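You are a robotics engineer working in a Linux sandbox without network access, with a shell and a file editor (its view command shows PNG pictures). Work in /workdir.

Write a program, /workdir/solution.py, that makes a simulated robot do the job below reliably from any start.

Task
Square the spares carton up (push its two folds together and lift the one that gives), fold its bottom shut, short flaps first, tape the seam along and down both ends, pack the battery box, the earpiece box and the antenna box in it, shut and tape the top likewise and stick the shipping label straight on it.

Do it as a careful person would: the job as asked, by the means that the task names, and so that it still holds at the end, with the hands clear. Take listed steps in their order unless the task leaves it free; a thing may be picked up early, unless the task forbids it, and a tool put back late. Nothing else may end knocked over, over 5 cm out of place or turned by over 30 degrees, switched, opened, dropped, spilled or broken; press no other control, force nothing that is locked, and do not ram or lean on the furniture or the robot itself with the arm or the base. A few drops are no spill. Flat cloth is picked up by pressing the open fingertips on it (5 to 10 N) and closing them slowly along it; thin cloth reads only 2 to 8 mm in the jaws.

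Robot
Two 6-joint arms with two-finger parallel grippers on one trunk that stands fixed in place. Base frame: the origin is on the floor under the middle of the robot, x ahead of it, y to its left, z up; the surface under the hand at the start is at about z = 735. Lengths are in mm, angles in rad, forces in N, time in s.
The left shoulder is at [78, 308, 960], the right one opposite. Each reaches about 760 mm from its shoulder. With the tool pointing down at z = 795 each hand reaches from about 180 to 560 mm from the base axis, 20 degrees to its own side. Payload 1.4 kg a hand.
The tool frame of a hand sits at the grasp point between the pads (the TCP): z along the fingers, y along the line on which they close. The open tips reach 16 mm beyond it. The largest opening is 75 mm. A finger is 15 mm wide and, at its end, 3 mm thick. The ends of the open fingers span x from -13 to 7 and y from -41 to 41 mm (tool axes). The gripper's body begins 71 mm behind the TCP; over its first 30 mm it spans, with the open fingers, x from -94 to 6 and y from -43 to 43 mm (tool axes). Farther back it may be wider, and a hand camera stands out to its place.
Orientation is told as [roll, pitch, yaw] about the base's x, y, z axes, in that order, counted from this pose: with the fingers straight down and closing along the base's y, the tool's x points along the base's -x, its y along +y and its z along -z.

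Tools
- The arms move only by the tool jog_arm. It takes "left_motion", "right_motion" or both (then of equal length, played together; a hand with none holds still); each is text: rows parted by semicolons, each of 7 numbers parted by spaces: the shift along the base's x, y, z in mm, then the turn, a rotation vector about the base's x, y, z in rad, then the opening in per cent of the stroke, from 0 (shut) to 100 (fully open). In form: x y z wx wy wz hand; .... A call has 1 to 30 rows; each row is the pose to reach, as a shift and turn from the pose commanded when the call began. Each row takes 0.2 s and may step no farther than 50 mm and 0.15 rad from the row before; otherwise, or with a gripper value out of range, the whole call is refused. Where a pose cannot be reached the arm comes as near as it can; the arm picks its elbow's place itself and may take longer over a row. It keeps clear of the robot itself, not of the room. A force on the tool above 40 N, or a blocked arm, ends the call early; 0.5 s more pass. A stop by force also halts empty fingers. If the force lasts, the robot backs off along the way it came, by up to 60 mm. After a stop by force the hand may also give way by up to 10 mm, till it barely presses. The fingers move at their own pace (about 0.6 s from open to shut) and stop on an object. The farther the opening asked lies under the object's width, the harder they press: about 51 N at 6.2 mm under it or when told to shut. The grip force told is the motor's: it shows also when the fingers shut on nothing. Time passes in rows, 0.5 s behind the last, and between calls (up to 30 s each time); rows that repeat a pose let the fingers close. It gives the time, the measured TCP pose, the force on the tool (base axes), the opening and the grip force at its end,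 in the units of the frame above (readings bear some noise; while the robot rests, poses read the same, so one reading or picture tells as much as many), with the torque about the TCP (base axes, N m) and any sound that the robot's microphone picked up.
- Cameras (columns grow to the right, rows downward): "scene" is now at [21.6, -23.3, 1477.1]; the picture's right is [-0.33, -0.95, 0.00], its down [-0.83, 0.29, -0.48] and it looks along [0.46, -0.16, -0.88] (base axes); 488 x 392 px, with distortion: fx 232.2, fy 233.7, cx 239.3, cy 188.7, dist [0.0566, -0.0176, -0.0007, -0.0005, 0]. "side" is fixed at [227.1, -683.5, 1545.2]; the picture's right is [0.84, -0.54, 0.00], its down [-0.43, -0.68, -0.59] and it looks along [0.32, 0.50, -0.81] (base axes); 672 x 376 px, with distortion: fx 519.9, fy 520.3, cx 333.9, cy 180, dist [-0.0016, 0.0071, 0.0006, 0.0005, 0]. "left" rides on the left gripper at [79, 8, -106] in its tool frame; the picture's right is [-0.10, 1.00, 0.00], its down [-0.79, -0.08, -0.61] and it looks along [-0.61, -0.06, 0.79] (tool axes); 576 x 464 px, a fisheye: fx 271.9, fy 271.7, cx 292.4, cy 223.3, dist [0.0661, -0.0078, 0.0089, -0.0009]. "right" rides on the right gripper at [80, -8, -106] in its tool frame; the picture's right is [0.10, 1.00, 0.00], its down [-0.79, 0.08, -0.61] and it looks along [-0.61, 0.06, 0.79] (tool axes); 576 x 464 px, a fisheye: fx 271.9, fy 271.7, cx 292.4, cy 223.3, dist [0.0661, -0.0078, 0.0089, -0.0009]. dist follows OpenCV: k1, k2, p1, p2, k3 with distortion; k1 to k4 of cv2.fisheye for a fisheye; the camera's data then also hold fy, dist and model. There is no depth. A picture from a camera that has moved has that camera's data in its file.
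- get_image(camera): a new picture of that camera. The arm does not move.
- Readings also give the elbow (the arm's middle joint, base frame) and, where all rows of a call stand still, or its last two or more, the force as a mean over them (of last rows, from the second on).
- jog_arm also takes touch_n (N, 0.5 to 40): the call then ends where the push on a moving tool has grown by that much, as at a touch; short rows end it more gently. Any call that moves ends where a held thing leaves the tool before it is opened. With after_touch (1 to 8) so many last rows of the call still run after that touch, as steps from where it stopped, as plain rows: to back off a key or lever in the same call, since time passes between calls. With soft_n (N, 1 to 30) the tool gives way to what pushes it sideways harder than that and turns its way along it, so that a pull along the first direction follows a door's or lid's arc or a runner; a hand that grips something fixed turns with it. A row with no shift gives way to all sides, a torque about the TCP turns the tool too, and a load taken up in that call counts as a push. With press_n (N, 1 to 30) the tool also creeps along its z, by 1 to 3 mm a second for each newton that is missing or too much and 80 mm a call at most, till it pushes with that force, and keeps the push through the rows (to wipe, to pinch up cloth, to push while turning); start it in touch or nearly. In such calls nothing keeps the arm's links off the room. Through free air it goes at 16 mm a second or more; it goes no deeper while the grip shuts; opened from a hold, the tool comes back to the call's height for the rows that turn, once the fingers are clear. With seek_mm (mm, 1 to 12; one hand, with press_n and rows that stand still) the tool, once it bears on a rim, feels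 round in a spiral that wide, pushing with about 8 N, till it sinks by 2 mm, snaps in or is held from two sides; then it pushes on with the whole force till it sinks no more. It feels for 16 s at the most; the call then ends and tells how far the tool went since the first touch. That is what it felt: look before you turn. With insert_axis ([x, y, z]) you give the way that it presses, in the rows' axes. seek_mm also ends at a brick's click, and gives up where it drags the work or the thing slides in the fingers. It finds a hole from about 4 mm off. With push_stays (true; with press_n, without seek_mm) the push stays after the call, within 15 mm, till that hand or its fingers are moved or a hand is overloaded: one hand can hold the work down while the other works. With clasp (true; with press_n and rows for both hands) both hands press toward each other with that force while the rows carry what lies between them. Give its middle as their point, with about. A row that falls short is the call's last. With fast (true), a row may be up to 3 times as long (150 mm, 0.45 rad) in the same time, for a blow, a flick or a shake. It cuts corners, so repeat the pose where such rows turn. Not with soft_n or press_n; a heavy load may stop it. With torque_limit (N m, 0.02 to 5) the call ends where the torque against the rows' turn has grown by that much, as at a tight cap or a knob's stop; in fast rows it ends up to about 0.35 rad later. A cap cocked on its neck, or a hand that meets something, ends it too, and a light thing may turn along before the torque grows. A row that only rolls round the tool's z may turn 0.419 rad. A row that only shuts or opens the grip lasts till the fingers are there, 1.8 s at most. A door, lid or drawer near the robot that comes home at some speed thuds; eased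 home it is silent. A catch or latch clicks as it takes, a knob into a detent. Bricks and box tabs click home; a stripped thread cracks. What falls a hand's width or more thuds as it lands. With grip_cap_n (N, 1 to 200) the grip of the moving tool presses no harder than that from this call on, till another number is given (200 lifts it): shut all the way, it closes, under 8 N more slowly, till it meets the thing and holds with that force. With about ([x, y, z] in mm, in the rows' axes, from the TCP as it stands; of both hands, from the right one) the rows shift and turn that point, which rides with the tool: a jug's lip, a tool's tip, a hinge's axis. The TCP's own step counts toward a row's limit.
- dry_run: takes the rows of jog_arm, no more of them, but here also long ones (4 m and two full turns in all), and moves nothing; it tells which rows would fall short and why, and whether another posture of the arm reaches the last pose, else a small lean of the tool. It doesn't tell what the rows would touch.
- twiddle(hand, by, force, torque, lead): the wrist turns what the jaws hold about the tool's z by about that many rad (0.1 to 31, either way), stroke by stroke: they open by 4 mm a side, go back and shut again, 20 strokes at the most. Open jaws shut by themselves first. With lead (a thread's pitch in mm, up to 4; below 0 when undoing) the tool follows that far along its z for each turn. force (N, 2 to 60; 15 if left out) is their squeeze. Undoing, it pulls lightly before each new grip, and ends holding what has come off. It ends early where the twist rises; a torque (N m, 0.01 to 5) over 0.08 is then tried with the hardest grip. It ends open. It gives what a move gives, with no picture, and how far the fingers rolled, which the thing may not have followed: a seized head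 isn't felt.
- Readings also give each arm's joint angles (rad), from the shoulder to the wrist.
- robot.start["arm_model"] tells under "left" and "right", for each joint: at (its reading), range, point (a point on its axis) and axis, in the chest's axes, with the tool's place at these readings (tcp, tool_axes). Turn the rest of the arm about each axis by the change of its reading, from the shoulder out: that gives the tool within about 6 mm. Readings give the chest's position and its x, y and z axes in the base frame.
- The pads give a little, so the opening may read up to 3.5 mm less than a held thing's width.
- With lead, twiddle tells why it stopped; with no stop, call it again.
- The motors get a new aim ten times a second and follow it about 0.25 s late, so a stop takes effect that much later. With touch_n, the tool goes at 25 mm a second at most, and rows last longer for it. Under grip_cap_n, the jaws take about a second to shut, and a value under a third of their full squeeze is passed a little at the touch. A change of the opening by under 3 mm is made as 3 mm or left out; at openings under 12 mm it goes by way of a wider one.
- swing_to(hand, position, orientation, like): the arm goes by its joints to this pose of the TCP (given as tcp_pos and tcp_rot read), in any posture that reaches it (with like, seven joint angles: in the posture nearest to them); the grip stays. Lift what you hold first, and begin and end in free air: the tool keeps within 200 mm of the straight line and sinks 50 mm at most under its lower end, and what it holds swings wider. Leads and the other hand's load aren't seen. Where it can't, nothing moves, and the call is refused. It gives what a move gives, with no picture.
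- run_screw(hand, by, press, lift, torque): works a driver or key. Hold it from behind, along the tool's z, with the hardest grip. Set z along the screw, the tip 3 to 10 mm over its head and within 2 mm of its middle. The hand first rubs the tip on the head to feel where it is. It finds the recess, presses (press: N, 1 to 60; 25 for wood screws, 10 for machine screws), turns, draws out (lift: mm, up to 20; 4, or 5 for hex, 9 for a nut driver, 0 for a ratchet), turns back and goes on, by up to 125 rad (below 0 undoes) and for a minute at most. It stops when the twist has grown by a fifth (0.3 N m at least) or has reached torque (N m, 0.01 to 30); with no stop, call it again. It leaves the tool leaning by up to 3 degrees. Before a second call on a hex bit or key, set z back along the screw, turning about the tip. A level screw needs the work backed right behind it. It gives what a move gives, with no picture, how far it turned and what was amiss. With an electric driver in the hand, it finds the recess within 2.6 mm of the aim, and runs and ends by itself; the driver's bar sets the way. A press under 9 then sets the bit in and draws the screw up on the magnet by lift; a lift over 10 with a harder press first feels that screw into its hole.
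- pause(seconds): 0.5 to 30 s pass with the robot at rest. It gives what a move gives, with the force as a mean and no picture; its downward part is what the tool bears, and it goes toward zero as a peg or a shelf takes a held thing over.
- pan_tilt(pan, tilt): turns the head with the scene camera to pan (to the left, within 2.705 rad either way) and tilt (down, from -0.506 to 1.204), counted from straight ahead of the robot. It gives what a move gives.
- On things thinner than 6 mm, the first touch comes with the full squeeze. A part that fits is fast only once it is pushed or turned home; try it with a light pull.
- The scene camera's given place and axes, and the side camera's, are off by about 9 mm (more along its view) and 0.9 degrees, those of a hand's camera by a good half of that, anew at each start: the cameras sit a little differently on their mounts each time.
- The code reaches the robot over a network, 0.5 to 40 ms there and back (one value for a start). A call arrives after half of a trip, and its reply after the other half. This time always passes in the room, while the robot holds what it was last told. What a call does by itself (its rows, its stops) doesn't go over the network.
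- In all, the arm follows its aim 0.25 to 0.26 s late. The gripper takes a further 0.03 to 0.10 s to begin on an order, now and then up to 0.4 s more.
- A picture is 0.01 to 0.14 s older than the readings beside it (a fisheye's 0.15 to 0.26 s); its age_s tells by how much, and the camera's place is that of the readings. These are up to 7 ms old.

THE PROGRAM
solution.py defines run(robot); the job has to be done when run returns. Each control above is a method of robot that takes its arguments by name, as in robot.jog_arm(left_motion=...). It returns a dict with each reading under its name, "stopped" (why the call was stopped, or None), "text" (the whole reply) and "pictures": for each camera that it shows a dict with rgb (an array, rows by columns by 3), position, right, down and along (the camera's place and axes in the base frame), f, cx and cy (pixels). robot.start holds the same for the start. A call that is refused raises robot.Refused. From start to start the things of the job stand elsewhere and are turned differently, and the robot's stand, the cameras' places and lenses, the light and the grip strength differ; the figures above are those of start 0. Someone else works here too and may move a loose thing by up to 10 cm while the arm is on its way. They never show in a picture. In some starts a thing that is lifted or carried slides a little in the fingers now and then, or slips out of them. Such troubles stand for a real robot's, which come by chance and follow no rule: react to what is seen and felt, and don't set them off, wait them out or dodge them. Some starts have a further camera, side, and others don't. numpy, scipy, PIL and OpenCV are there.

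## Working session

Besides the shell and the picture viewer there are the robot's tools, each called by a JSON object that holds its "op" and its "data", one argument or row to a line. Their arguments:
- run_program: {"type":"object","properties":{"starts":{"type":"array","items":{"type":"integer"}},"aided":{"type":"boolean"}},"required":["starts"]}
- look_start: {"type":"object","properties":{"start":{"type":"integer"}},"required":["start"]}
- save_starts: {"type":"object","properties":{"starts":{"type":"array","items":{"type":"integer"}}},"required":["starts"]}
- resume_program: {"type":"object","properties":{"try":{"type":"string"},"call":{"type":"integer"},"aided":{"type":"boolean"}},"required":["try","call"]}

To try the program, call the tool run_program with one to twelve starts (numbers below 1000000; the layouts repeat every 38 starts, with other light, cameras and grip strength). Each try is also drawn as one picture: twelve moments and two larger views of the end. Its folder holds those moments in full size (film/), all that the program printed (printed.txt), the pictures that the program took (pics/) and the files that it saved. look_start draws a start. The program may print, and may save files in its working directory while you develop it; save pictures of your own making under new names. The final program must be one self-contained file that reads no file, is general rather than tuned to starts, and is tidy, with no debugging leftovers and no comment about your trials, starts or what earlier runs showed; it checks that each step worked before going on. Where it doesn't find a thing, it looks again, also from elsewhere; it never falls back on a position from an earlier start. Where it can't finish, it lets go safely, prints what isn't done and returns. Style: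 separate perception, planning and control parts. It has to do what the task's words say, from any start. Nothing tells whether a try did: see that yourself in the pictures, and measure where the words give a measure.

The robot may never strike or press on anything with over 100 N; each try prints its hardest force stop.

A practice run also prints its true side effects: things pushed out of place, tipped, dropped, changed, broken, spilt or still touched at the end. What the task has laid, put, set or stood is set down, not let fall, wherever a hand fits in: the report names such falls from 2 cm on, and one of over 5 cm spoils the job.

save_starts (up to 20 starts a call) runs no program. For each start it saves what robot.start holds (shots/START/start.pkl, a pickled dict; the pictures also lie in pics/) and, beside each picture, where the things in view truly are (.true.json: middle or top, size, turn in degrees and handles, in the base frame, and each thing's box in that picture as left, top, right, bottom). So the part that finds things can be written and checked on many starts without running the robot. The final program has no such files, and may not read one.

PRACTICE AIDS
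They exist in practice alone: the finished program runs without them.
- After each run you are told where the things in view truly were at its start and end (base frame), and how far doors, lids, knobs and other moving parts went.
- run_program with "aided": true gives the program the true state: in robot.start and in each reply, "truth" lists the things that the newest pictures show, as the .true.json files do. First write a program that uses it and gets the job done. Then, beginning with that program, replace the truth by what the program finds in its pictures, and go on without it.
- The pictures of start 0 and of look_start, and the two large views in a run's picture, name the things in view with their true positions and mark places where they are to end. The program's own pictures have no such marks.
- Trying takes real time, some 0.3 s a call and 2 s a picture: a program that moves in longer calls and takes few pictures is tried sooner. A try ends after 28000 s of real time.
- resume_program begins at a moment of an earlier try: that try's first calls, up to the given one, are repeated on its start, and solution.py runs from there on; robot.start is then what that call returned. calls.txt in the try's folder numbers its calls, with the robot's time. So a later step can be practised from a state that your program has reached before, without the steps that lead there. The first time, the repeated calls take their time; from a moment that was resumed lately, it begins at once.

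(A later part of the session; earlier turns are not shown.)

```bash
cd /workdir && cat src/perception.py | head -c 29500
```

```text
from things import *

# ======================================================================================================================
# Perception
# ======================================================================================================================


def first_hits(start, rays, faces):
    """For each ray, the number of the first face that it meets (-1 for none) and how far away that is."""
    normals = unit(np.cross(faces[:, 1] - faces[:, 0], faces[:, 3] - faces[:, 0]))
    slope = rays @ normals.T
    ranges = ((faces[:, 0] - start) * normals).sum(-1) / np.where(np.abs(slope) < 1e-9, 1e-9, slope)
    inward = np.cross(normals[:, None], np.roll(faces, -1, 1) - faces)
    margins = np.einsum('rk,fek->rfe', rays, inward) * ranges[..., None] + ((start - faces) * inward).sum(-1)
    ranges = np.where((margins >= 0).all(-1) & (ranges > 0), ranges, np.inf)
    return np.where(np.isfinite(ranges.min(1)), ranges.argmin(1), -1), ranges.min(1)


def marked(faces, marks):
    """The points on faces' edges that marks stand for: each a face, a corner and a share of the way to the next."""
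    face, corner, share = marks
    return faces[face, corner] * (1 - share) + faces[face, (corner + 1) % 4] * share


class Camera:
    """Maps between the pixels of one picture and the base frame."""

    def __init__(self, data, mount=None):
        u, _, vt = np.linalg.svd(np.column_stack([data['right'], data['down'], data['along']]))
        shift, turn = mount or (ZERO, np.eye(3))
        self.position, self.R = vec(*data['position']) + u @ vt @ shift, u @ vt @ turn
        self.focus, self.centre = vec(data['f'], data.get('fy', data['f'])), vec(data['cx'], data['cy'])
        self.k = vec(*data.get('dist', [0] * 5))
        self.fisheye = data.get('model') == 'fisheye'

    def project(self, points):
        seen, k = (points - self.position) @ self.R, self.k
        if self.fisheye:
            r = norm(seen[..., :2]) + 1e-9
            angle = np.minimum(np.arctan2(r, seen[..., 2]), 1.7)
            plane = seen[..., :2] * (angle * np.polyval([*k[3::-1], 1], angle ** 2) / r)[..., None]
        else:
            x, y = np.moveaxis(seen[..., :2] / np.maximum(seen[..., 2:], 1e-3), -1, 0)
            r2 = np.minimum(x * x + y * y, 3.5)
            gain = np.polyval([k[4], k[1], k[0], 1], r2)
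            plane = np.stack([x * gain + 2 * k[2] * x * y + k[3] * (r2 + 2 * x * x),
                              y * gain + 2 * k[3] * x * y + k[2] * (r2 + 2 * y * y)], -1)
        return plane * self.focus + self.centre

    def onto(self, points, z):
        """Where the rays through these points meet the level plane at z."""
        rays = points - self.position
        return self.position + rays * ((z - self.position[2]) / np.minimum(rays[..., 2], -1e-3))[..., None]


class Picture:
    """A picture with its camera, the arms that hide parts of it, and its colours as they differ from the table's."""

    def __init__(self, data, arms, mount=None, usual_shade=None):
        self.data, self.camera, self.arms = data, Camera(data, mount), arms
        self.rgb = np.asarray(data['rgb'], np.float32)
        logs = np.log(cv2.GaussianBlur(self.rgb, (0, 0), 0.6) + 4)
        shades = np.dstack([logs[..., 0] - logs[..., 1], logs[..., 1] - logs[..., 2], logs[..., 1]])
        self.shade = self.table_shade(shades)
        if usual_shade is not None and norm((self.shade - usual_shade)[:2]) > 0.06:
            self.shade = usual_shade
        self.red, self.yellow, self.light = np.moveaxis(shades - self.shade, -1, 0)
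        self.brown = 3.25 * self.red + 4.05 * self.yellow

    def table_shade(self, shades):
        """The table is the warmer one of the bright colours in the middle of the work."""
        points = grid(range(330, 660, 8), range(-640, 170, 8), [TABLE]).T
        seen = self.sample(shades, points[self.shows(points)])
        if len(seen) < 50:
            seen = shades.reshape(-1, 3)
        bright = seen[seen[:, 2] >= np.percentile(seen[:, 2], 92) - 0.15]
        return np.median(bright[bright[:, 1] >= np.percentile(bright[:, 1], 35)], 0).astype(np.float32)

    def paint(self, colour, shade=0.0):
        """For each pixel, how much it has of this colour, from 0 to 1."""
        red, yellow, light, brown = self.red, self.yellow, self.light + shade, self.brown
        return {
            'brown': lambda: ramp(brown - 0.8 * np.clip(light, -0.3, 0.2), 0.45, 0.95) * ramp(red, 0, 0.05),
            'tape': lambda: ramp(brown, 1.9, 2.6) * ramp(red, 0.15, 0.22),
            'white': lambda: ramp(-brown, 0.3, 0.7) * ramp(light, -0.5, -0.25),
            'dark': lambda: ramp(-light, 0.6, 1.0),
            'table': lambda: ramp(light, -0.5, -0.25),
            'platform': lambda: ramp(-yellow, 0.1, 0.25) * ramp(-light, 0.3, 0.6),
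            'gun': lambda: ramp(red, 0.19, 0.27),
            'battery box': lambda: ramp(-yellow, 0.35, 0.55) * ramp(-red, 0.2, 0.35) * ramp(light, -1.6, -1.2),
            'earpiece box': lambda: ramp(-red, 0.17, 0.3) * ramp(yellow, -0.2, -0.05),
            'antenna box': lambda: ramp(yellow, 0.25, 0.45) * ramp(yellow - 2.5 * red, 0.05, 0.2) * ramp(red, -0.1, -0.03),
            'pale': lambda: ramp(-yellow, 0.04, 0.11) * ramp(light, -0.7, -0.4),
        }[colour]().astype(np.float32)

    def at(self, image, pixels):
        flat = pixels.reshape(-1, 2).astype(np.float32)
        rows = np.resize(flat, (len(flat) // 1000 + 1, 1000, 2))
        values = cv2.remap(image, rows, None, cv2.INTER_LINEAR, borderMode=cv2.BORDER_REPLICATE)
        return values.reshape(-1, *image.shape[2:])[:len(flat)].reshape(pixels.shape[:-1] + image.shape[2:])

    def sample(self, image, points):
        return self.at(image, self.camera.project(points))

    def spans(self, points, lengths):
        """The pixels that lengths cover at these points."""
        seen = (points - self.camera.position) @ self.camera.R
        return lengths * self.camera.focus[0] / np.maximum(norm(seen) if self.camera.fisheye else seen[..., 2], lengths)

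    def spread(self, paint, thing, width):
        """The paint, smeared over a width at a thing's place."""
        return cv2.dilate(paint, np.ones((1 + int(self.spans(thing.origin, width)),) * 2))

    def shows(self, points):
        """Which points lie in the picture with no arm before them."""
        pixels = self.camera.project(points)
        framed = ((pixels > 2) & (pixels < vec(*self.rgb.shape[1::-1]) - 3)).all(-1)
        rays, to_balls = points - self.camera.position, self.arms.middles - self.camera.position
        ranges = norm(rays)[..., None]
        along = np.clip((rays / ranges) @ to_balls.T, 0, ranges)
        squares = (to_balls ** 2).sum(-1) - 2 * along * ((rays / ranges) @ to_balls.T) + along ** 2
        return framed & (squares > self.arms.radii ** 2).all(-1)

    def locate(self, thing, evidence, reach, yaws, table=None, cell=4.0):
        """The place within reach, and on the table, where the thing covers the most evidence; also that a cell."""
        z = thing.faces()[..., 2].mean()
        shadows = [self.camera.onto(replace(thing, yaw=yaw).faces(), z)[..., :2] for yaw in yaws]
        low, high = np.min(shadows, (0, 1, 2)) - cell, np.max(shadows, (0, 1, 2)) + cell
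        steps, size = int(reach / cell), np.ceil((high - low) / cell).astype(int)
        xs, ys = (low[i] + cell * np.arange(-steps, size[i] + steps) for i in (0, 1))
        cells = np.stack(np.broadcast_arrays(xs[None], ys[:, None], z), -1)
        plan = (self.sample(evidence, cells) * self.shows(cells)).astype(np.float32)
        shifts = cell * np.dstack(np.meshgrid(*[np.arange(-steps, steps + 1)] * 2, [0]))
        allowed = True if table is None else table.inside(thing.origin + shifts) > 0
        best = -np.inf, thing, 0.0
        for yaw, shadow in zip(yaws, shadows):
            mask = np.zeros(size[::-1], np.uint8)
            for face in shadow:
                cv2.fillConvexPoly(mask, np.round((face - low) / cell * 8).astype(np.int32), 1, shift=3)
            scores = np.where(allowed, cv2.matchTemplate(plan, mask.astype(np.float32), cv2.TM_CCORR), -1e9)
            row, column = np.unravel_index(scores.argmax(), scores.shape)
            if scores.max() > best[0]:
                x, y = vec(thing.x, thing.y) + shifts[row, column, :2]
                best = scores.max(), replace(thing, x=x, y=y, yaw=yaw), scores.max() / mask.sum()
        return best[1:]

    def edges(self, faces, spacing):
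        """Marks on the faces' edges, where these can be seen.

        Also the direction across each edge in the picture, outward on the outline, and which ones are on the outline.
        """
        sides = np.roll(faces, -1, 1) - faces
        counts = np.maximum(norm(sides) / spacing, 1).astype(int)
        marks = np.array([(f, c, (i + 0.5) / n) for (f, c), n in np.ndenumerate(counts) for i in range(n)])
        face, corner, share = marks[:, 0].astype(int), marks[:, 1].astype(int), marks[:, 2:]
        points, start = faces[face, corner] + share * sides[face, corner], self.camera.position
        rays, ranges = unit(points - start), norm(points - start)
        aside = unit(np.cross(rays, sides[face, corner]) + 1e-9) * 2.5 / self.camera.focus[0]
        one, other = (first_hits(start, unit(rays + sign * aside), faces)[0] for sign in (1, -1))
        normals = unit(np.cross(sides[:, 0], sides[:, 1]))
        outside = (one < 0) != (other < 0)
        folded = (one >= 0) & (other >= 0) & (np.abs((normals[one] * normals[other]).sum(-1)) < 0.9)
        keep = (outside | folded) & (first_hits(start, rays, faces)[1] > ranges - 8) & self.shows(points)
        pixels = self.camera.project(points)
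        across = self.camera.project(points + aside * (ranges * np.where(one < 0, 1, -1))[:, None]) - pixels
        along = unit(self.camera.project(points + 0.01 * sides[face, corner]) - pixels + 1e-9)
        across = unit(across - along * (across * along).sum(-1, keepdims=True) + 1e-9)
        return (face[keep], corner[keep], share[keep]), across[keep], outside[keep]

    def snap(self, pixels, across, outside, paint, reach):
        """How far across from each pixel the best edge lies, and how clear it is, from 0 to 1."""
        offsets = np.arange(-reach - 2, reach + 2.1, 0.5)
        along = across[:, ::-1] * vec(1, -1)
        probes = pixels[:, None] + offsets[:, None] * across[:, None]
        colours = np.mean([self.at(self.rgb, probes + k * along[:, None]) for k in (-1, 0, 1)], 0)
        steps = norm(colours[:, 2:] - colours[:, :-2])[:, 2:-2] / (colours.mean((1, 2))[:, None] + 30)
        painted = self.at(paint, probes)
        falls = np.where(outside[:, None], ramp(painted[:, 1:-7] - painted[:, 7:-1], 0.1, 0.5), 0.6)
        peaks = (steps[:, 1:-1] >= steps[:, :-2]) & (steps[:, 1:-1] >= steps[:, 2:])
        clear = ramp(steps[:, 1:-1], 0.03, 0.12) * falls * peaks
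        offsets = offsets[4:-4]
        best = (clear * np.sqrt(steps[:, 1:-1]) * np.exp(-(offsets / reach) ** 2)).argmax(1)
        rows = np.arange(len(best))
        before, peak, after = (steps[rows, best + k] for k in (0, 1, 2))
        return offsets[best] + 0.25 * np.clip((after - before) / (2 * peak - before - after + 1e-9), -1, 1), clear[rows, best]

    def silhouette(self, faces):
        """The pixels that faces cover where no arm hides them."""
        mask, balls = np.zeros(self.light.shape, np.uint8), self.arms
        for face in self.camera.project(faces):
            cv2.fillConvexPoly(mask, np.round(face * 8).astype(np.int32), 1, shift=3)
        for pixel, radius in zip(self.camera.project(balls.middles), self.spans(balls.middles, balls.radii)):
            cv2.circle(mask, np.clip(pixel, -9999, 9999).astype(int).tolist(), int(radius), 0, -1)
        return mask

    def likeness(self, thing, paint):
        """How well the picture bears a thing out, by the paint within its outline and by its edges."""
        faces = thing.faces()
        marks, across, outside = self.edges(faces, 7.0)
        if not len(across):
            return 0.0
        clear = self.snap(self.camera.project(marked(faces, marks)), across, outside, paint, 1.0)[1]
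        return ((paint - 0.5) * self.silhouette(faces)).sum() + 3 * (clear - 0.25).sum()

    def refine(self, thing, paint, spreads, reaches=(4, 3, 2, 1.5), spacing=7.0, expected=None):
        """Fits the named fields of a thing to the edges in the picture; each may stray by about its spread.

        Gives the thing, and how many points of its outline show and which share of these lies on an edge.
        """
        names, spread = list(spreads), vec(*spreads.values())
        values, first = (vec(*(getattr(one, name) for name in names)) for one in (thing, expected or thing))

        def varied(v):
            return replace(thing, **dict(zip(names, v.tolist())))

        def pixels_of(v):
            return self.camera.project(marked(varied(v).faces(), marks))

        for reach in reaches:
            marks, across, outside = self.edges(varied(values).faces(), spacing)
            if outside.sum() < 4:
                return thing, 0, 0.0
            pixels = pixels_of(values)
            offsets, clear = self.snap(pixels, across, outside, paint, reach)
            slopes = np.column_stack([((pixels_of(values + step) - pixels) * across).sum(-1) / step.sum()
                                      for step in np.diag(0.02 * spread)])
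            change = np.zeros(len(names))
            for _ in range(5):
                weights = clear / (1 + ((offsets - slopes @ change) / (0.3 * reach)) ** 2)
                change = np.linalg.solve((slopes.T * weights) @ slopes + np.diag(spread ** -2),
                                         (slopes.T * weights) @ offsets + (first - values) / spread ** 2)
            values = values + change
        on_edge = (np.abs(offsets - slopes @ change) < 1) & (clear > 0.3)
        return varied(values), outside.sum(), on_edge[outside].mean()


@dataclass(frozen=True)
class Seeming:
    """Faces as they seem to lie to a camera that sits off its told pose, which is at the origin."""
    shape: np.ndarray
    origin: np.ndarray
    x: float = 0.0
    y: float = 0.0
    z: float = 0.0
    roll: float = 0.0
    pitch: float = 0.0
    yaw: float = 0.0

    @property
    def turn(self):
        return rz(self.yaw) @ ry(self.pitch) @ rx(self.roll)

    def faces(self):
        return self.origin + (self.shape - self.origin + vec(self.x, self.y, self.z)) @ self.turn.T


def find_mount(picture):
    """How the head camera really sits, as a shift and a turn in its own axes; None if the platform doesn't show."""
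    camera, paint = picture.camera, picture.paint('platform')
    told = Seeming(sheet(vec(153, -396, 910), 792 * EY, -221 * EX)[None], camera.position)
    deck, _ = picture.locate(told, paint - 0.5, 48, (-2, -1, 0, 1, 2))
    spreads = dict(x=9, y=9, z=11, roll=0.9, pitch=0.9, yaw=0.9)
    deck, shown, fitting = picture.refine(deck, paint, spreads, (6, 5, 4, 3, 2, 1.5), 5.0, told)
    if shown < 100 or fitting < 0.55:
        return None
    return -camera.R.T @ vec(deck.x, deck.y, deck.z), camera.R.T @ deck.turn.T @ camera.R


def carried(data, read, true):
    """A hand camera's data, for the hand's true pose in place of the one that was read."""
    turn = true[1] @ read[1].T
    axes = {axis: turn @ data[axis] for axis in ('right', 'down', 'along')}
    return {**data, **axes, 'position': true[0] + turn @ (data['position'] - read[0])}


def trace_flat(picture, flat):
    """Points of the flat carton's outline, the pixels where they show and the way across it there; or None.

    The camera may be turned far from its told pose.
    """
    camera, brown, best = picture.camera, picture.paint('brown'), ZERO
    (block,), told = flat.blocks(), Seeming(flat.faces(), camera.position)
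    for step, width in ((2.5, 12), (0.8, 5)):
        angles = best + grid(*[np.arange(-6, 7) * step] * 3).T
        turns = np.swapaxes(rz(angles[:, 2]) @ ry(angles[:, 1]) @ rx(angles[:, 0]), 1, 2)
        inner, outer = (camera.position + (outline(block.grown(by).faces()[5:], 24) - camera.position) @ turns
                        for by in (-width, width))
        falls = (picture.sample(brown, inner) - picture.sample(brown, outer)) * picture.shows(outer)
        best = angles[falls.sum(1).argmax()]
    spreads = dict(x=15, y=15, z=15, roll=4, pitch=4, yaw=4)
    seen, shown, fitting = picture.refine(replace(told, roll=best[0], pitch=best[1], yaw=best[2]), brown, spreads,
                                          (14, 10, 8, 6, 4, 3, 2), 6.0)
    if shown < 100 or fitting < 0.45:
        return None
    marks, across, outside = picture.edges(seen.faces(), 6.0)
    pixels = camera.project(marked(seen.faces(), marks))
    offsets, clear = picture.snap(pixels, across, outside, brown, 3)
    kept = outside & (clear > 0.5)
    return marked(told.shape, marks)[kept], (pixels + offsets[:, None] * across)[kept], across[kept]


def find_fingertip(pictures, expected):
    """The pixel of a finger's apex: the finger is dark in all pictures, and what lies behind it is not."""
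    offsets = np.dstack(np.meshgrid(*[np.arange(-32, 32, 0.25)] * 2))
    patches = [picture.at(picture.rgb.max(-1), expected + offsets) for picture in pictures]
    patch = np.percentile(patches, 70, 0)
    dark = (patch < np.percentile(patch, (3, 70)).mean()).astype(np.uint8)
    parts = cv2.connectedComponents(cv2.morphologyEx(dark, cv2.MORPH_OPEN, np.ones((9, 9))))[1]
    finger = offsets[parts == 1 + np.bincount(parts[-1], minlength=2)[1:].argmax()]
    top = finger[finger[:, 1] < finger[:, 1].min(initial=32) + 4]
    return expected + top.mean(0) if len(top) and np.ptp(top[:, 0]) < 12 else None


def fit_arm(hand, views, flat):
    """An arm's flaw and its camera's mount, from views (picture, tool pose as read) of the flat carton; or None."""
    traces = [(picture.data, read, trace) for picture, read in views if (trace := trace_flat(picture, flat))]
    first, (p, R) = views[0]
    apexes = p + vec((5, -39.5, 15.5), (5, 39.5, 15.5)) @ R.T
    tips = [find_fingertip([picture for picture, _ in views], pixel) for pixel in first.camera.project(apexes)]
    spreads = np.r_[np.radians((2, 2, 3, 5, 4, 5)), [8] * 3, 3.2, 3.2, 5.5, np.radians([0.35] * 3)]

    def named(values):
        angles, shift, place, turn = np.split(values * spreads, (6, 9, 12))
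        return Flaw(angles, shift), (place, from_rotvec(turn))

    def misses(values):
        flaw, mount = named(values)
        parts = []
        for data, read, (points, pixels, across) in traces:
            p, R = tool_pose(hand, solve(hand, *read)[0] + flaw.angles)
            camera = Camera(carried(data, read, (p + flaw.shift, R)), mount)
            parts.append(((camera.project(points) - pixels) * across).sum(-1))
        return np.concatenate(parts)

    def all_misses(values):
        pixels = Camera(first.data, named(values)[1]).project(apexes)
        return np.concatenate([misses(values) / 9, values] + [a - b for a, b in zip(pixels, tips) if b is not None])

    if len(traces) < 5:
        return None
    best = least_squares(all_misses, np.zeros(len(spreads))).x
    return named(best) if misses(best).std() < 3 else None


def find_table(picture):
    """The table by its front and left edges, where the picture gets darker."""
    def edge(lines, outward):
        shown = picture.shows(lines)
        level = np.where(shown, picture.sample(picture.paint('table'), lines), np.nan)
        falls = np.nansum(level[:-4] - level[4:], 1) / (5 + shown[4:].sum(1))
        return lines[2 + falls.argmax(), 0] @ np.abs(outward)

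    front = edge(grid(range(420, 190, -3), range(-450, 120, 6), [TABLE]).T.reshape(77, -1, 3), -EX)
    left = edge(grid(front + np.arange(10, 150, 4), range(90, 540, 3), [TABLE]).T.reshape(-1, 150, 3).swapaxes(0, 1), EY)
    table, shown, fitting = picture.refine(Table(front, left, 0), picture.paint('table'), dict(x=10, y=10, yaw=3), (6, 4, 2))
    return table if shown > 50 and fitting > 0.25 else None


def find_leaflet(picture, table):
    """The leaflet by its foot: white above it, and none of that before or beside it."""
    white = picture.paint('white')
    along, across = grid(np.linspace(-205, 205, 30), (10, 20))
    ends, up = grid((-1, 1), np.linspace(10, 70, 15))
    inner = np.r_[np.c_[0.45 * across, along, 0.89 * across], np.c_[0.45 * up, 200 * ends, 0.89 * up]]
    outer = np.r_[np.c_[-across, along, 0 * across], np.c_[0.45 * up, 222 * ends, 0.89 * up]]
    x, y, yaw = grid(table.x + np.arange(330, 600, 10), table.y + np.arange(-680, -300, 12), range(-16, 17, 4))
    inner, outer = (np.c_[x, y, 0 * x + TABLE][:, None] + p @ np.swapaxes(rz(yaw), 1, 2) for p in (inner, outer))
    score = ((picture.sample(white, inner) - picture.sample(white, outer)) * picture.shows(outer)).mean(1)
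    best = score.argmax()
    leaflet = Leaflet(x[best], y[best], yaw[best])
    return picture.refine(leaflet, white, dict(x=10, y=10, yaw=4), (4, 2))[0] if score[best] > 0.15 else None


def find_box(picture, guess, reach, table):
    """A box by its colour and the pale print beside that."""
    hue = picture.paint(guess.name)
    paint = np.maximum(hue, picture.paint('pale')) * picture.spread(hue, guess, 70)
    paint = cv2.morphologyEx(paint, cv2.MORPH_CLOSE, np.ones((3, 3)), iterations=2)
    evidence = hue + paint - 0.55
    box, cover = picture.locate(guess, evidence, reach, range(0, 180, 10), table)
    starts = [picture.locate(box, evidence, 24, [box.yaw + turn])[0] for turn in (0, -7, 7, 45, 70, 90, 110, 135)]
    reaches = np.geomspace(max(4, picture.spans(box.origin, 10)), 1.5, 4).round(1)
    fits = [picture.refine(start, paint, dict(x=10, y=10, yaw=10), reaches, 4.0) for start in starts]
    box, shown, fitting = max(fits, key=lambda fit: picture.likeness(fit[0], paint))
    return box if cover > 0.12 and shown > 25 and fitting > (0.2 if picture.camera.fisheye else 0.4) else None


def is_hidden(picture, thing, screen):
    """Whether another thing hides a fair part of a thing's top."""
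    rays = outline(thing.blocks()[0].grown(8).faces()[5:]) - picture.camera.position
    return (first_hits(picture.camera.position, unit(rays), screen.faces())[1] < norm(rays) - 30).mean() > 0.1


def find_feeder(picture, guess, reach, table):
    """The feeder by the white label in its dark frame."""
    white, dark = picture.paint('white'), picture.paint('dark')
    evidence = 2 * dark * picture.spread(white, guess, 90) + white * picture.spread(dark, guess, 90) - 0.7
    feeder, cover = picture.locate(guess, evidence, reach, range(-45, 46, 10), replace(table, y=table.y - 40))
    label, _ = picture.locate(Label(feeder.x, feeder.y, 0), white - 0.3, 40, range(-48, 49, 6), cell=3.0)
    label, shown, fitting = picture.refine(label, white, dict(x=10, y=10, yaw=10), spacing=4.0)
    return feeder.put(label) if cover > 0.1 and shown > 40 and fitting > 0.5 else None


def find_gun(picture, guess, reach, yaws, table):
    paint = picture.paint('gun')
    gun, cover = picture.locate(guess, paint - 0.5, reach, yaws, table)
    gun, shown, fitting = picture.refine(gun, paint, dict(x=10, y=10, yaw=8), spacing=5.0)
    return gun if cover > 0.12 and shown > 30 and fitting > 0.4 else None


def find_flat(picture, guess, reach, yaws, table):
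    """The flat carton. The slots between its upper flaps are dark, and lie nearer to the fold at -a."""
    brown = picture.paint('brown')
    flat, cover = picture.locate(guess, brown - 0.5, reach, yaws, table, 6.0)
    flat, shown, fitting = picture.refine(flat, brown, dict(x=10, y=10, yaw=5), (5, 3, 2, 1.5))
    if cover < 0.15 or shown < 60 or fitting < 0.5:
        return None
    x, y = flat.at(Tube.WALL)[:2]
    along, across = grid(range(40, 61, 2), np.r_[-128:-56:4, 60:132:4])

    def slots(tube):
        points = tube.world(np.c_[along, across, 0 * along + 13]).reshape(11, -1, 3)
        light = picture.sample(picture.light, points)
        return ((np.median(light, 0) - light.min(0)) * picture.shows(points).all(0)).sum()

    return max(flat, replace(flat, x=x, y=y, yaw=wrapped(flat.yaw + 180)), key=slots)


def find_carton(picture, guess, reach, turn, table, doubts):
    """The lying or standing carton. doubts: field -> the values that it may have."""
    brown = picture.paint('brown')
    spreads = dict(x=10, y=10, yaw=5)
    if isinstance(guess, Tube):
        spreads['angle'] = 5
    else:
        spreads.update({side: 6 if 8 < getattr(guess, side) < 80 else 0.7 for side in SIDES}, skew=guess.play)
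    spreads.update(dict.fromkeys(doubts, 6))
    carton = guess
    for _ in range(2):
        carton, cover = picture.locate(carton, brown - 0.5, reach, carton.yaw + np.linspace(-turn, turn, 9), table)
        for name, values in doubts.items():
            carton = max((replace(carton, **{name: v}) for v in values), key=lambda c: picture.likeness(c, brown))
        reach, turn = 16, min(turn, 6)
    carton, shown, fitting = picture.refine(carton, brown, spreads)
    return carton if cover > 0.1 and shown > 50 and fitting > 0.55 else None


def find_again(picture, carton):
    """The carton where it was, more exactly, though a hand may hide much of it."""
    carton, shown, fitting = picture.refine(carton, picture.paint('brown'), dict(x=6, y=6, yaw=3), (6, 4, 2, 1.5))
    return carton if shown > 30 and fitting > 0.45 else None


def has_moved(picture, thing, table):
    """Whether a thing lies well away from its place. Of a box, the colour tells enough."""
    if isinstance(thing, Box):
        block, = thing.blocks()
        paint = picture.paint(thing.name) > 0.6
        near, far = ((paint * picture.silhouette(block.grown(by).faces())).sum() for by in (18, 120))
        return near <= 0.9 * far
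    paint = picture.paint('gun' if isinstance(thing, Gun) else 'brown') - 0.5
    seen, cover = picture.locate(thing, paint, 120, thing.yaw + vec(0, -6, 6, -14, 14, -25, 25), table)
    return not seen.near(thing, 22, 10) and cover > max(picture.locate(thing, paint, 12, [thing.yaw])[1] + 0.016, 0.08)


def find_label(picture, carton):
    """The label on the carton's top."""
    white = picture.paint('white')
    label, cover = picture.locate(Label(*carton.at(0, 20)[:2], carton.yaw, carton.rim + 5), white - 0.3, 66,
                                  carton.yaw + np.arange(-30, 31, 6), cell=3.0)
    label, shown, fitting = picture.refine(label, white, dict(x=10, y=10, yaw=10), spacing=4.0)
    return label if cover > 0.1 and shown > 40 and fitting > 0.5 else None


def taped_share(picture, carton, start, end):
    """How much of a line on the carton bears tape, which is a deeper brown than the card beside it."""
    points = np.linspace(start, end, 40)[:, None] + vec(-12, 0, 12, -50, -40, 40, 50)[:, None] * EY
    brown = picture.sample(picture.brown, carton.world(points))
    return (np.median(brown[:, :3], 1) - np.median(brown[:, 3:], 1) > 0.5).mean()


def find_roll(picture, carton):
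    """How far the carton is rolled over. Its outline stays the same, but its top is taped, then plain, then hollow."""
    if taped_share(picture, carton, (-100, 0, 4), (100, 0, 4)) > 0.7:
        return 0
    light = picture.sample(picture.light, carton.world(grid(range(-105, 106, 7), range(-70, 71, 7), [0]).T))
    return 180 if np.ptp(np.percentile(light, (5, 95))) > 0.3 else 90


def is_inside(picture, carton, name):
    """Whether the carton's floor shows enough of a box's colour."""
    points = carton.world(grid(range(-110, 111, 4), range(-80, 81, 4), [TABLE + 35 - carton.rim]).T)
    return 16 * picture.sample(picture.paint(name, 1.0), points).sum() > 0.06 * np.prod(BOX_SIZES[name][:2])


def find_likeliest(picture, guesses, turn, table):
    """The carton in that one of several states which the picture bears out best."""
    brown = picture.paint('brown')
    for reach, turn in ((120, turn), (260, 2 * turn)):
        found = [find_carton(picture, guess, reach, turn, table, doubts) for guess, doubts in guesses]
        if any(found):
            return max(filter(None, found), key=lambda carton: picture.likeness(carton, brown))
    return None


def find_roller(picture, roller, axes):
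    """The roller of the gun, which is held with these axes, by the edges of the tape that runs down to it and round it."""
    across = axes[:, 2]
    below = unit(np.cross(roller - picture.camera.position, across))
    side, height = grid((-1, 1), range(0, 60, 3))[:, :, None]
    rim = np.r_[(vec(-11.5, -6.5, 0) + 24 * side * EZ + height * vec(-0.49, 0.87, 0)) @ axes.T,
                13.5 * below + np.arange(-21, 22, 2)[:, None] * across]
    outward = np.r_[side * across, [below] * 22]
    places = roller + grid(range(-45, 46), range(-14, 15, 2)).T @ [across, below]
    deep, inner, outer = (places[:, None] + rim + by * outward for by in (-8, -2.5, 2.5))
    colour = picture.sample(picture.rgb, inner)
    step, blur = (np.sqrt(ramp(norm(picture.sample(picture.rgb, points) - colour) / (colour.mean(-1) + 30), 0, 1))
                  for points in (outer, deep))
    scores = ((step - blur * np.abs(outward @ across)) * (0.3 + 0.7 * picture.sample(picture.paint('tape'), deep))).mean(1)
    return places[scores.argmax()] if scores.max() > 0.2 else None
```

```bash
cd /workdir && cat src/perception.py | tail -c +29501; cat src/eyes.py; cat lab/vv.py
```

```text
from perception import *
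from control import *

# ======================================================================================================================
# Looking
# ======================================================================================================================

GAZES = ((-0.08, 1.15), (-0.4, 1.05), (0.25, 1.1))      # the head's pan and tilt, in rad


class Eyes:
    """Takes pictures and looks for things in them, from other poses if need be."""

    def __init__(self, robot, arms):
        self.robot, self.arms, self.gaze = robot, arms, None
        self.mounts, self.shades, self.doubted = {}, {}, {}

    def picture(self, gaze=GAZES[0]):
        if gaze != self.gaze:
            self.arms.call('pan_tilt', pan=gaze[0], tilt=gaze[1])
            self.gaze = gaze
        data = self.robot.get_image(camera='scene')['pictures']['scene']
        return self.develop('scene', data, self.arms.balls(HANDS, 13))

    def hand_picture(self, hand):
        p, R = self.arms.pose(hand)
        data = carried(self.robot.get_image(camera=hand)['pictures'][hand], self.arms.reading(hand), (p, R))
        fingers = self.arms.tool(hand)[len(HAND_BALLS):]
        return self.develop(hand, data, Balls(p + fingers[:, :3] @ R.T, fingers[:, 3]))

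    def develop(self, camera, data, arms):
        """A camera's first pictures tell the table's shade, for later ones that show little of the table."""
        shades = self.shades.setdefault(camera, [])
        picture = Picture(data, arms, self.mounts.get(camera), np.median(shades[:10], 0) if len(shades) > 2 else None)
        shades.append(picture.shade)
        return picture

    def search(self, finder, hands=HANDS):
        """What the finder makes of a picture, with these hands out of the way; None if no view shows it."""
        for wide in (False, True)[:1 + bool(hands)]:
            self.arms.rest(hands, wide)
            for gaze in GAZES:
                found = finder(self.picture(gaze))
                if found is not None:
                    return found
        return None

    def look_at(self, hand, point, outward, distance, aside=0.4):
        """A picture that a hand takes of a point of a surface."""
        way = looking_way(hand, point, outward, self.arms.around(hand), distance, aside)
        self.arms.travel(hand, workable(way, 'take a look').aim(0, 100))
        return self.hand_picture(hand)

    def find(self, name, finder):
        return self.note(name, self.search(finder))

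    def note(self, name, thing):
        """Notes where a thing was found, for the arms to keep clear of it."""
        if thing is None:
            raise Failed(f'the {name} was not found')
        self.arms.things[name] = thing
        return thing

    def calibrate_head(self):
        self.arms.rest()
        mounts = [mount for mount in (find_mount(self.picture(gaze)) for gaze in GAZES[::-1]) if mount]
        if mounts:
            shifts, turns = zip(*mounts)
            self.mounts['scene'] = np.mean(shifts, 0), Rotation.from_matrix(turns).mean().as_matrix()

    def calibrate_arm(self, hand, see_flat):
        """Measures how an arm differs from its readings, by views of the flat carton from its hand."""
        arms, flat, views = self.arms, see_flat(), []
        for aim in viewing_aims(hand, flat, arms.around(hand)):
            with suppress(Failed):
                arms.travel(hand, aim)
                views.append((self.hand_picture(hand), arms.reading(hand)))
        if not see_flat().near(flat, 5, 1.5):
            raise Failed('the carton was moved')
        found = fit_arm(hand, views, flat) if views else None
        if found is None:
            raise Failed(f'the {hand} arm could not be measured')
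        FLAWS[hand], self.mounts[hand] = found
        arms.aims[hand] = Aim(*arms.pose(hand)).after(arms.aims[hand])

    def confirm(self, name, hand=None):
        """With a hand about to take it: makes sure that nobody has moved a thing, unless a new look has shown that."""
        thing, doubted = self.arms.things[name], self.doubted.pop(name, None)
        if doubted and doubted.near(thing, 15, 10):
            return
        if has_moved(self.hand_picture(hand) if hand else self.picture(), thing, self.arms.things['table']):
            self.doubted[name] = thing
            raise Failed(f'the {name} is not where it was')
"""viewing runs"""
import sys,glob,json,pickle,os,io
sys.path.insert(0,'/workdir/lab')
import sol as S
from sol import *
from tru import *
from mont import mont
np.set_printoptions(precision=1,suppress=True,linewidth=200)
def rundir(r):
    a,*b=str(r).split('/'); return glob.glob('/workdir/runs/%03d_start%s'%(int(a),b[0] if b else '*'))[0]
def stream(f):
    f=open(f,'rb')
    while True:
        try: yield pickle.load(f)
        except EOFError: return
def eyes(r):
    d=rundir(r); out={}
    if os.path.exists(d+'/eye.pkl'):
        fs=sorted((f for f in glob.glob(d+'/pics/*.png') if '/000_' not in f),key=lambda f:int(f.split('/')[-1].split('_')[0]))
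        L=list(stream(d+'/eye.pkl'))
        for e,f in zip(L[::-1],fs[::-1]): e['file']=f[:-3]; e['id']='%s:%d'%(r,e['n']); out[e['n']]=e
        out=dict(sorted(out.items()))
    return out
def data_of(e):
    f=e['file']; j=dict(e.get('data') or json.load(open(f+'json'))); FLAWS.update(e.get('flaws',{})); j['rgb']=cv2.imread(f+'png')[...,::-1].copy(); return j
def pic(e,mount='own'): return Picture(data_of(e),e['arms'],e['mount'] if isinstance(mount,str) else mount)
def tr(e,name): return true_thing(S,e['truth'],name)
def draw(P,things=(),scale=2,box=None,points=(),paint=None):
    im=P.rgb.astype(np.uint8)[...,::-1] if paint is None else np.dstack([(255*np.clip(paint,0,1)).astype(np.uint8)]*3)
    im=cv2.resize(im,None,fx=scale,fy=scale,interpolation=cv2.INTER_CUBIC)
    dot=lambda p,c,r=4:cv2.circle(im,tuple((((p+.5)*scale-.5)*4).round().astype(int).tolist()),r,c,-1,cv2.LINE_AA,2)
    for t in things:
        if t is None or isinstance(t,str): continue
        F=t.faces(); (f,c,s),ac,ol=P.edges(F,7.); px=P.camera.project(F[f,c]*(1-s)+F[f,(c+1)%4]*s)
        for p,o in zip(px,ol): dot(p,(0,255,0) if o else (255,255,0))
    for p in points: dot(P.camera.project(np.array(p)),(255,0,255),6)
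    if box is not None:
        if len(box)==2:
            c=P.camera.project(np.array(box[0])); r=box[1]; box=(c[0]-r,c[1]-r,c[0]+r,c[1]+r)
        x0,y0,x1,y1=[int(max(v,0)*scale) for v in box]; im=im[y0:y1,x0:x1]
    return im
def shot(i,cam='scene'):
    st=pickle.load(open(f'/workdir/shots/{i}/start.pkl','rb')); return st['pictures'][cam],st
if __name__=='__main__':
    E=eyes(sys.argv[1]); ns=[int(x) for x in sys.argv[4:]]
    mont([draw(pic(E[n]),[t for k,t in E[n]['things'].items()],float(sys.argv[3])) for n in ns],'/tmp/v.png',int(sys.argv[2]),1,['%d %s'%(n,E[n]['who']) for n in ns])
def arms_of(st):
    A=Arms.__new__(Arms); A.state=st; A.loads=dict.fromkeys(HANDS,Load()); return A.balls(HANDS,13)
def shot_truth(i,cam='scene'): return {t['name']:t for t in json.load(open(glob.glob(f'/workdir/shots/{i}/pics/*{cam}.true.json')[0]))['things']}
def job_at(r,n=None):
    import hook
    L=[k for k in hook.records(rundir(r).split('/')[-1]) if n is None or k[0]<=n]; j=L[-1][2]; FLAWS.update(j.flaws); return j
def all_eyes(first=0):
    for d in sorted(glob.glob('/workdir/runs/*/eye.pkl')):
        r=d.split('/')[-2]
        if int(r[:3])>=first: yield from eyes('%d/%s'%(int(r[:3]),r.split('start')[1])).values()
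```

```bash
cd /workdir && export OMP_NUM_THREADS=1 PYTHONPATH=$PYTHONPATH:lab:tmp && cat lab/hook.py; cat lab/tru.py; cat lab/ed.py
```

```text
import pickle,os,sys,time,traceback,glob,io,numpy as np
import sol as S
from tru import *
np.set_printoptions(precision=1,suppress=True,linewidth=200)
_f=None
def log(*a):
    global _f
    if _f is None: _f=open('log.txt','a')
    print(*a,file=_f,flush=True)
KNOWN=('stops so far','stopped','text','t','truth','pictures','chest position','chest axes','head pan, tilt')
def caller():
    f=sys._getframe(2); names=[]
    while f:
        if type(f.f_locals.get('self')).__name__ in('Job','Taping') and f.f_code.co_name not in('repeat','<lambda>'): names.append(f.f_code.co_name)
        f=f.f_back
    return '<'.join(names[:2])
class Spy:
    def __init__(s,robot):
        s._r=robot; s.start=robot.start; s.Refused=robot.Refused; s.n=0; s.T={}; s.all={}; s.hist=open('hist.pkl','ab'); s.said=''; s.job=None; s.t=0; s.heard=''
        s._t(robot.start)
    def _t(s,r):
        if r.get('truth'): s.T={t['name']:t for t in r['truth']}; s.all.update(s.T)
    def __getattr__(s,name):
        f=getattr(s._r,name)
        def g(**kw):
            s.n+=1; who=caller()
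            try: r=f(**kw)
            except s.Refused as e:
                log('#%d %s REFUSED %s'%(s.n,name,e)); raise
            s._t(r); s.t=r.get('t',s.t)
            pickle.dump((s.n,name,kw,{k:v for k,v in r.items() if k not in('pictures','text')},who),s.hist); s.hist.flush()
            if name=='get_image': log('#%d'%s.n,who,'pic',kw['camera']); return r
            if name=='pan_tilt': return r
            hs=[h for h in S.HANDS if h+'_motion' in kw or kw.get('hand')==h]
            ex={k:v for k,v in r.items() if k not in KNOWN and not any(k==h+x for h in S.HANDS for x in('_tcp_pos','_tcp_rot','_wrist_force','_torque','_width','_grip_force','_joint angles','_elbow','_mean force'," joints allow a turn about the tool's z of"))}
            now=show(true_carton(S,s.T)) if s.T else ''
            log('#%d t%.0f'%(s.n,s.t),who,name if name!='jog_arm' else '',*['%s%s F%s w%.1f'%(h[0].upper(),np.array(r[h+'_tcp_pos']).round().astype(int),np.array(r[h+'_wrist_force']).round().astype(int),r[h+'_width']) for h in hs],'STOP '+str(r['stopped']) if r.get('stopped') else '',ex or '','| '+now if now!=s.said else '')
            s.said=now
            return r
        return g
class P(pickle.Pickler):
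    def persistent_id(s,o): return 'robot' if isinstance(o,Spy) else None
def records(run,robot=None):
    class U(pickle.Unpickler):
        def persistent_load(s,k): return robot
    f=open('/workdir/runs/'+run+'/keep.pkl','rb')
    while True:
        try: yield U(f).load()
        except EOFError: return
S.Job0=S.Job
class Stop(BaseException): pass
def run(robot,resume=None,upto=99,extra=None,fallback=False,fine=None,turns=999,sets={}):
    vars(S).update(sets)
    spy=Spy(robot); first=0; t0=time.time()
    if resume:
        n,first,job=[k for k in records(resume[0],spy) if k[0]==resume[1]][-1]; spy.n=n
        S.FLAWS.update(getattr(job,'flaws',{}))
        for k,v in dict(overfolded=['left','right']*2*(first in(5,9)),carried=None,unchecked=False,tapings=0).items(): vars(job).setdefault(k,v)
        job.packed=set(job.packed)
        vars(job.eyes).setdefault('shades',{})
        if 'left_tcp_pos' in robot.start: job.arms.state=robot.start
    else: job=S.Job(spy)
    spy.job=job; eyes=open('eye.pkl','ab')
    said=[]
    def say(*a):
        log('!!',*a); said.append(a[0][:40])
        if len(said)<4: print('#%d'%spy.n,' '.join(a)[:90])
        if said[-3:]==[said[-1]]*3: raise Stop
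    S.print=say
    find,picture,hand_picture=S.Eyes.note,S.Eyes.picture,S.Eyes.hand_picture
    def find2(s,name,*a,**k):
        try: t=find(s,name,*a,**k)
        except S.Failed:
            t=true_thing(S,spy.all,name)
            if not fallback or t is None or isinstance(t,str): raise
            if isinstance(t,S.Carton): t=S.replace(t,skew=0,**{f:getattr(s.arms.things[name],f,0) for f in S.SIDES if getattr(t,f)==-99})
            s.arms.things[name]=t; log('!! FALLBACK',name)
        log('   SEE',name,show(t),'| true',show(true_thing(S,spy.T,name))); return t
    def keep(f,cam):
        def g(s,*a,**k):
            p=f(s,*a,**k); pickle.dump(dict(n=spy.n,cam=cam or a[0],who=caller(),arms=p.arms,mount=s.mounts.get(cam or a[0]),flaws=dict(S.FLAWS),data={k:v for k,v in p.data.items() if k!='rgb'},things=dict(s.arms.things),truth=spy.T,
               state={k:v for k,v in s.arms.state.items() if k not in('pictures','text','truth')},grasp=job.grasp),eyes); eyes.flush(); return p
        return g
    S.Eyes.note,S.Eyes.picture,S.Eyes.hand_picture=find2,keep(picture,'scene'),keep(hand_picture,None)
    import extras; extras.patch(S,spy,job,log)
    if fine: extras.fine(S,spy,log,*fine)
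    count=[0]
    if extra: return getattr(extras,extra)(S,spy,job,log)
    plan=job.plan; keepf=open('keep.pkl','ab')
    def wrap(i,what,step):
        def g():
            count[0]+=1
            if i>upto or count[0]>turns: raise Stop
            job.flaws=dict(S.FLAWS); P(keepf).dump((spy.n,i,job)); keepf.flush()
            log('== %d %s @%d t%.0f cpu%.0f real%.0f'%(i,what,spy.n,spy.t,time.process_time(),time.time()-t0)); return step()
        return g
    steps=[(what,wrap(i,what,step),turns) for i,(what,step,turns) in enumerate(plan())][first:]
    S.Job.plan=lambda s:steps
    class J:
        def __new__(c,r): return job
    S.Job=J
    job.__class__=S.Job0; S.Job0.__qualname__='Job0'
    try: S.run(spy)
    except Stop: pass
    except Exception: log(traceback.format_exc()); print(traceback.format_exc()[-700:])
    if robot.__class__.__name__!='Fake': robot.pan_tilt(pan=2.6,tilt=0)
    log('== END @%d t%.0f cpu%.0f real%.0f'%(spy.n,spy.t,time.process_time(),time.time()-t0))
"""truth -> my things"""
import numpy as np
def true_carton(S,T):
    c=T.get('spares carton')
    if not c: return None
    if c['tilt']<25:
        ang=next((T[k]['now'] for k in('spares carton left wall','spares carton right wall') if k in T),-1)
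        return S.Tube(*c['centre'][:2],c['yaw'],ang)
    if c['tilt']<80: return 'tilt %d w %s'%(c['tilt'],[T[k]['now'] for k in('spares carton left wall','spares carton right wall') if k in T][:1])
    p=np.array(c['centre']); yaw=S.wrapped(c['yaw']+45,180)-45; b=S.rz(yaw)[:,1]
    bw=T.get('spares carton back wall')
    if bw: mid=(p+bw['centre'])/2
    else:
        o=[np.array(t.get('pivot',t.get('centre'))) for k,t in T.items() if k.startswith('spares carton ') and 'flap' in k and 'front' not in k]
        if not o: return 'wall %s %s'%(c['centre'],c['yaw'])
        mid=p+b*86.5*np.sign((np.mean(o,0)-p)@b)
    K=S.Carton(mid[0],mid[1],yaw,S.RIM_BOTTOM_UP if p[2]>830 else S.RIM_UPRIGHT,0,-99,-99,-99,-99); f={}
    for k,t in T.items():
        if k.startswith('spares carton ') and 'flap' in k and 'pivot' in t and t['pivot'][2]>p[2]+20:
            l=K.local(np.array(t['pivot'])); f[max(S.SIDES,key=lambda s:S.SIDES[s]@(l/[123,88,1]))]=t['now']
    sk=next((T[k]['now'] for k in('spares carton left wall','spares carton right wall') if k in T),90)
    return S.replace(K,skew=sk-90,**f)
def true_thing(S,T,name):
    if name=='carton': return true_carton(S,T)
    k={'gun':'red tape gun','feeder':'shipping label','label':'shipping label'}.get(name,name); t=T.get(k)
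    if not t or 'centre' not in t: return None
    x,y,z=t['centre']; yaw=t.get('yaw',0)
    if name=='gun': return S.Gun(x,y,yaw)
    if name=='feeder': return S.Feeder(x,y,S.wrapped(yaw+90))
    if name=='label': return S.Label(x,y,S.wrapped(yaw+90),z)
    if name=='leaflet': return S.Leaflet(x-96,y,yaw+90)
    if name in S.BOX_SIZES: return S.Box(x,y,yaw,name,z-S.BOX_SIZES[name][2]/2)
def show(t):
    if t is None or isinstance(t,str): return str(t)
    n=type(t).__name__; s='%.0f %.0f %.1f'%(t.x,t.y,t.yaw)
    if n=='Tube': s+=' <%.1f'%t.angle
    if n=='Carton': s+=' %s sk%.1f LRFB %s'%('B' if t.rim>900 else 'U',t.skew,' '.join('?' if v==-99 else '%.0f'%v for v in(t.left,t.right,t.front,t.back)))
    return s
def gun_pose(S,T,K):
    """true roller place in carton axes and (lean, tau, psi)"""
    from scipy.optimize import least_squares
    t=T.get('red tape gun')
    if not t or 'handles' not in t: return None
    c=K.local(np.array(t['centre'])); h=(np.array(t['handles'][0])-t['centre'])@K.R
    Gof=lambda x:S.rz(x[2])@S.rx(x[1])@np.column_stack([(S.sin(x[0]),0,-S.cos(x[0])),(S.cos(x[0]),0,S.sin(x[0])),(0,-1,0)])
    def res(x):
        G=Gof(x); return np.r_[(G@[-93,-17,0]-h)/.4,(np.degrees(np.arccos(G[2,2]))-t['tilt'])/.3,S.wrapped(S.heading(G[:,0])+K.yaw-t['yaw'])/.3]
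    x=min((least_squares(res,(35,k,0)) for k in(-3,3)),key=lambda r:r.cost).x
    return c+Gof(x)@S.Gun.ROLLER,x
def sub(f,*pairs):
    p='/workdir/src/'+f+'.py' if '/' not in f else f; s=open(p).read()
    for a,b in zip(pairs[::2],pairs[1::2]):
        assert s.count(a)==1,(s.count(a),a); s=s.replace(a,b)
    open(p,'w').write(s)
def cut(f,a,b,new):
    p='/workdir/src/'+f+'.py' if '/' not in f else f; s=open(p).read()
    assert s.count(a)==1,(s.count(a),a); i=s.index(a); j=s.index(b,i+1) if b else len(s); open(p,'w').write(s[:i]+new+s[j:])
```

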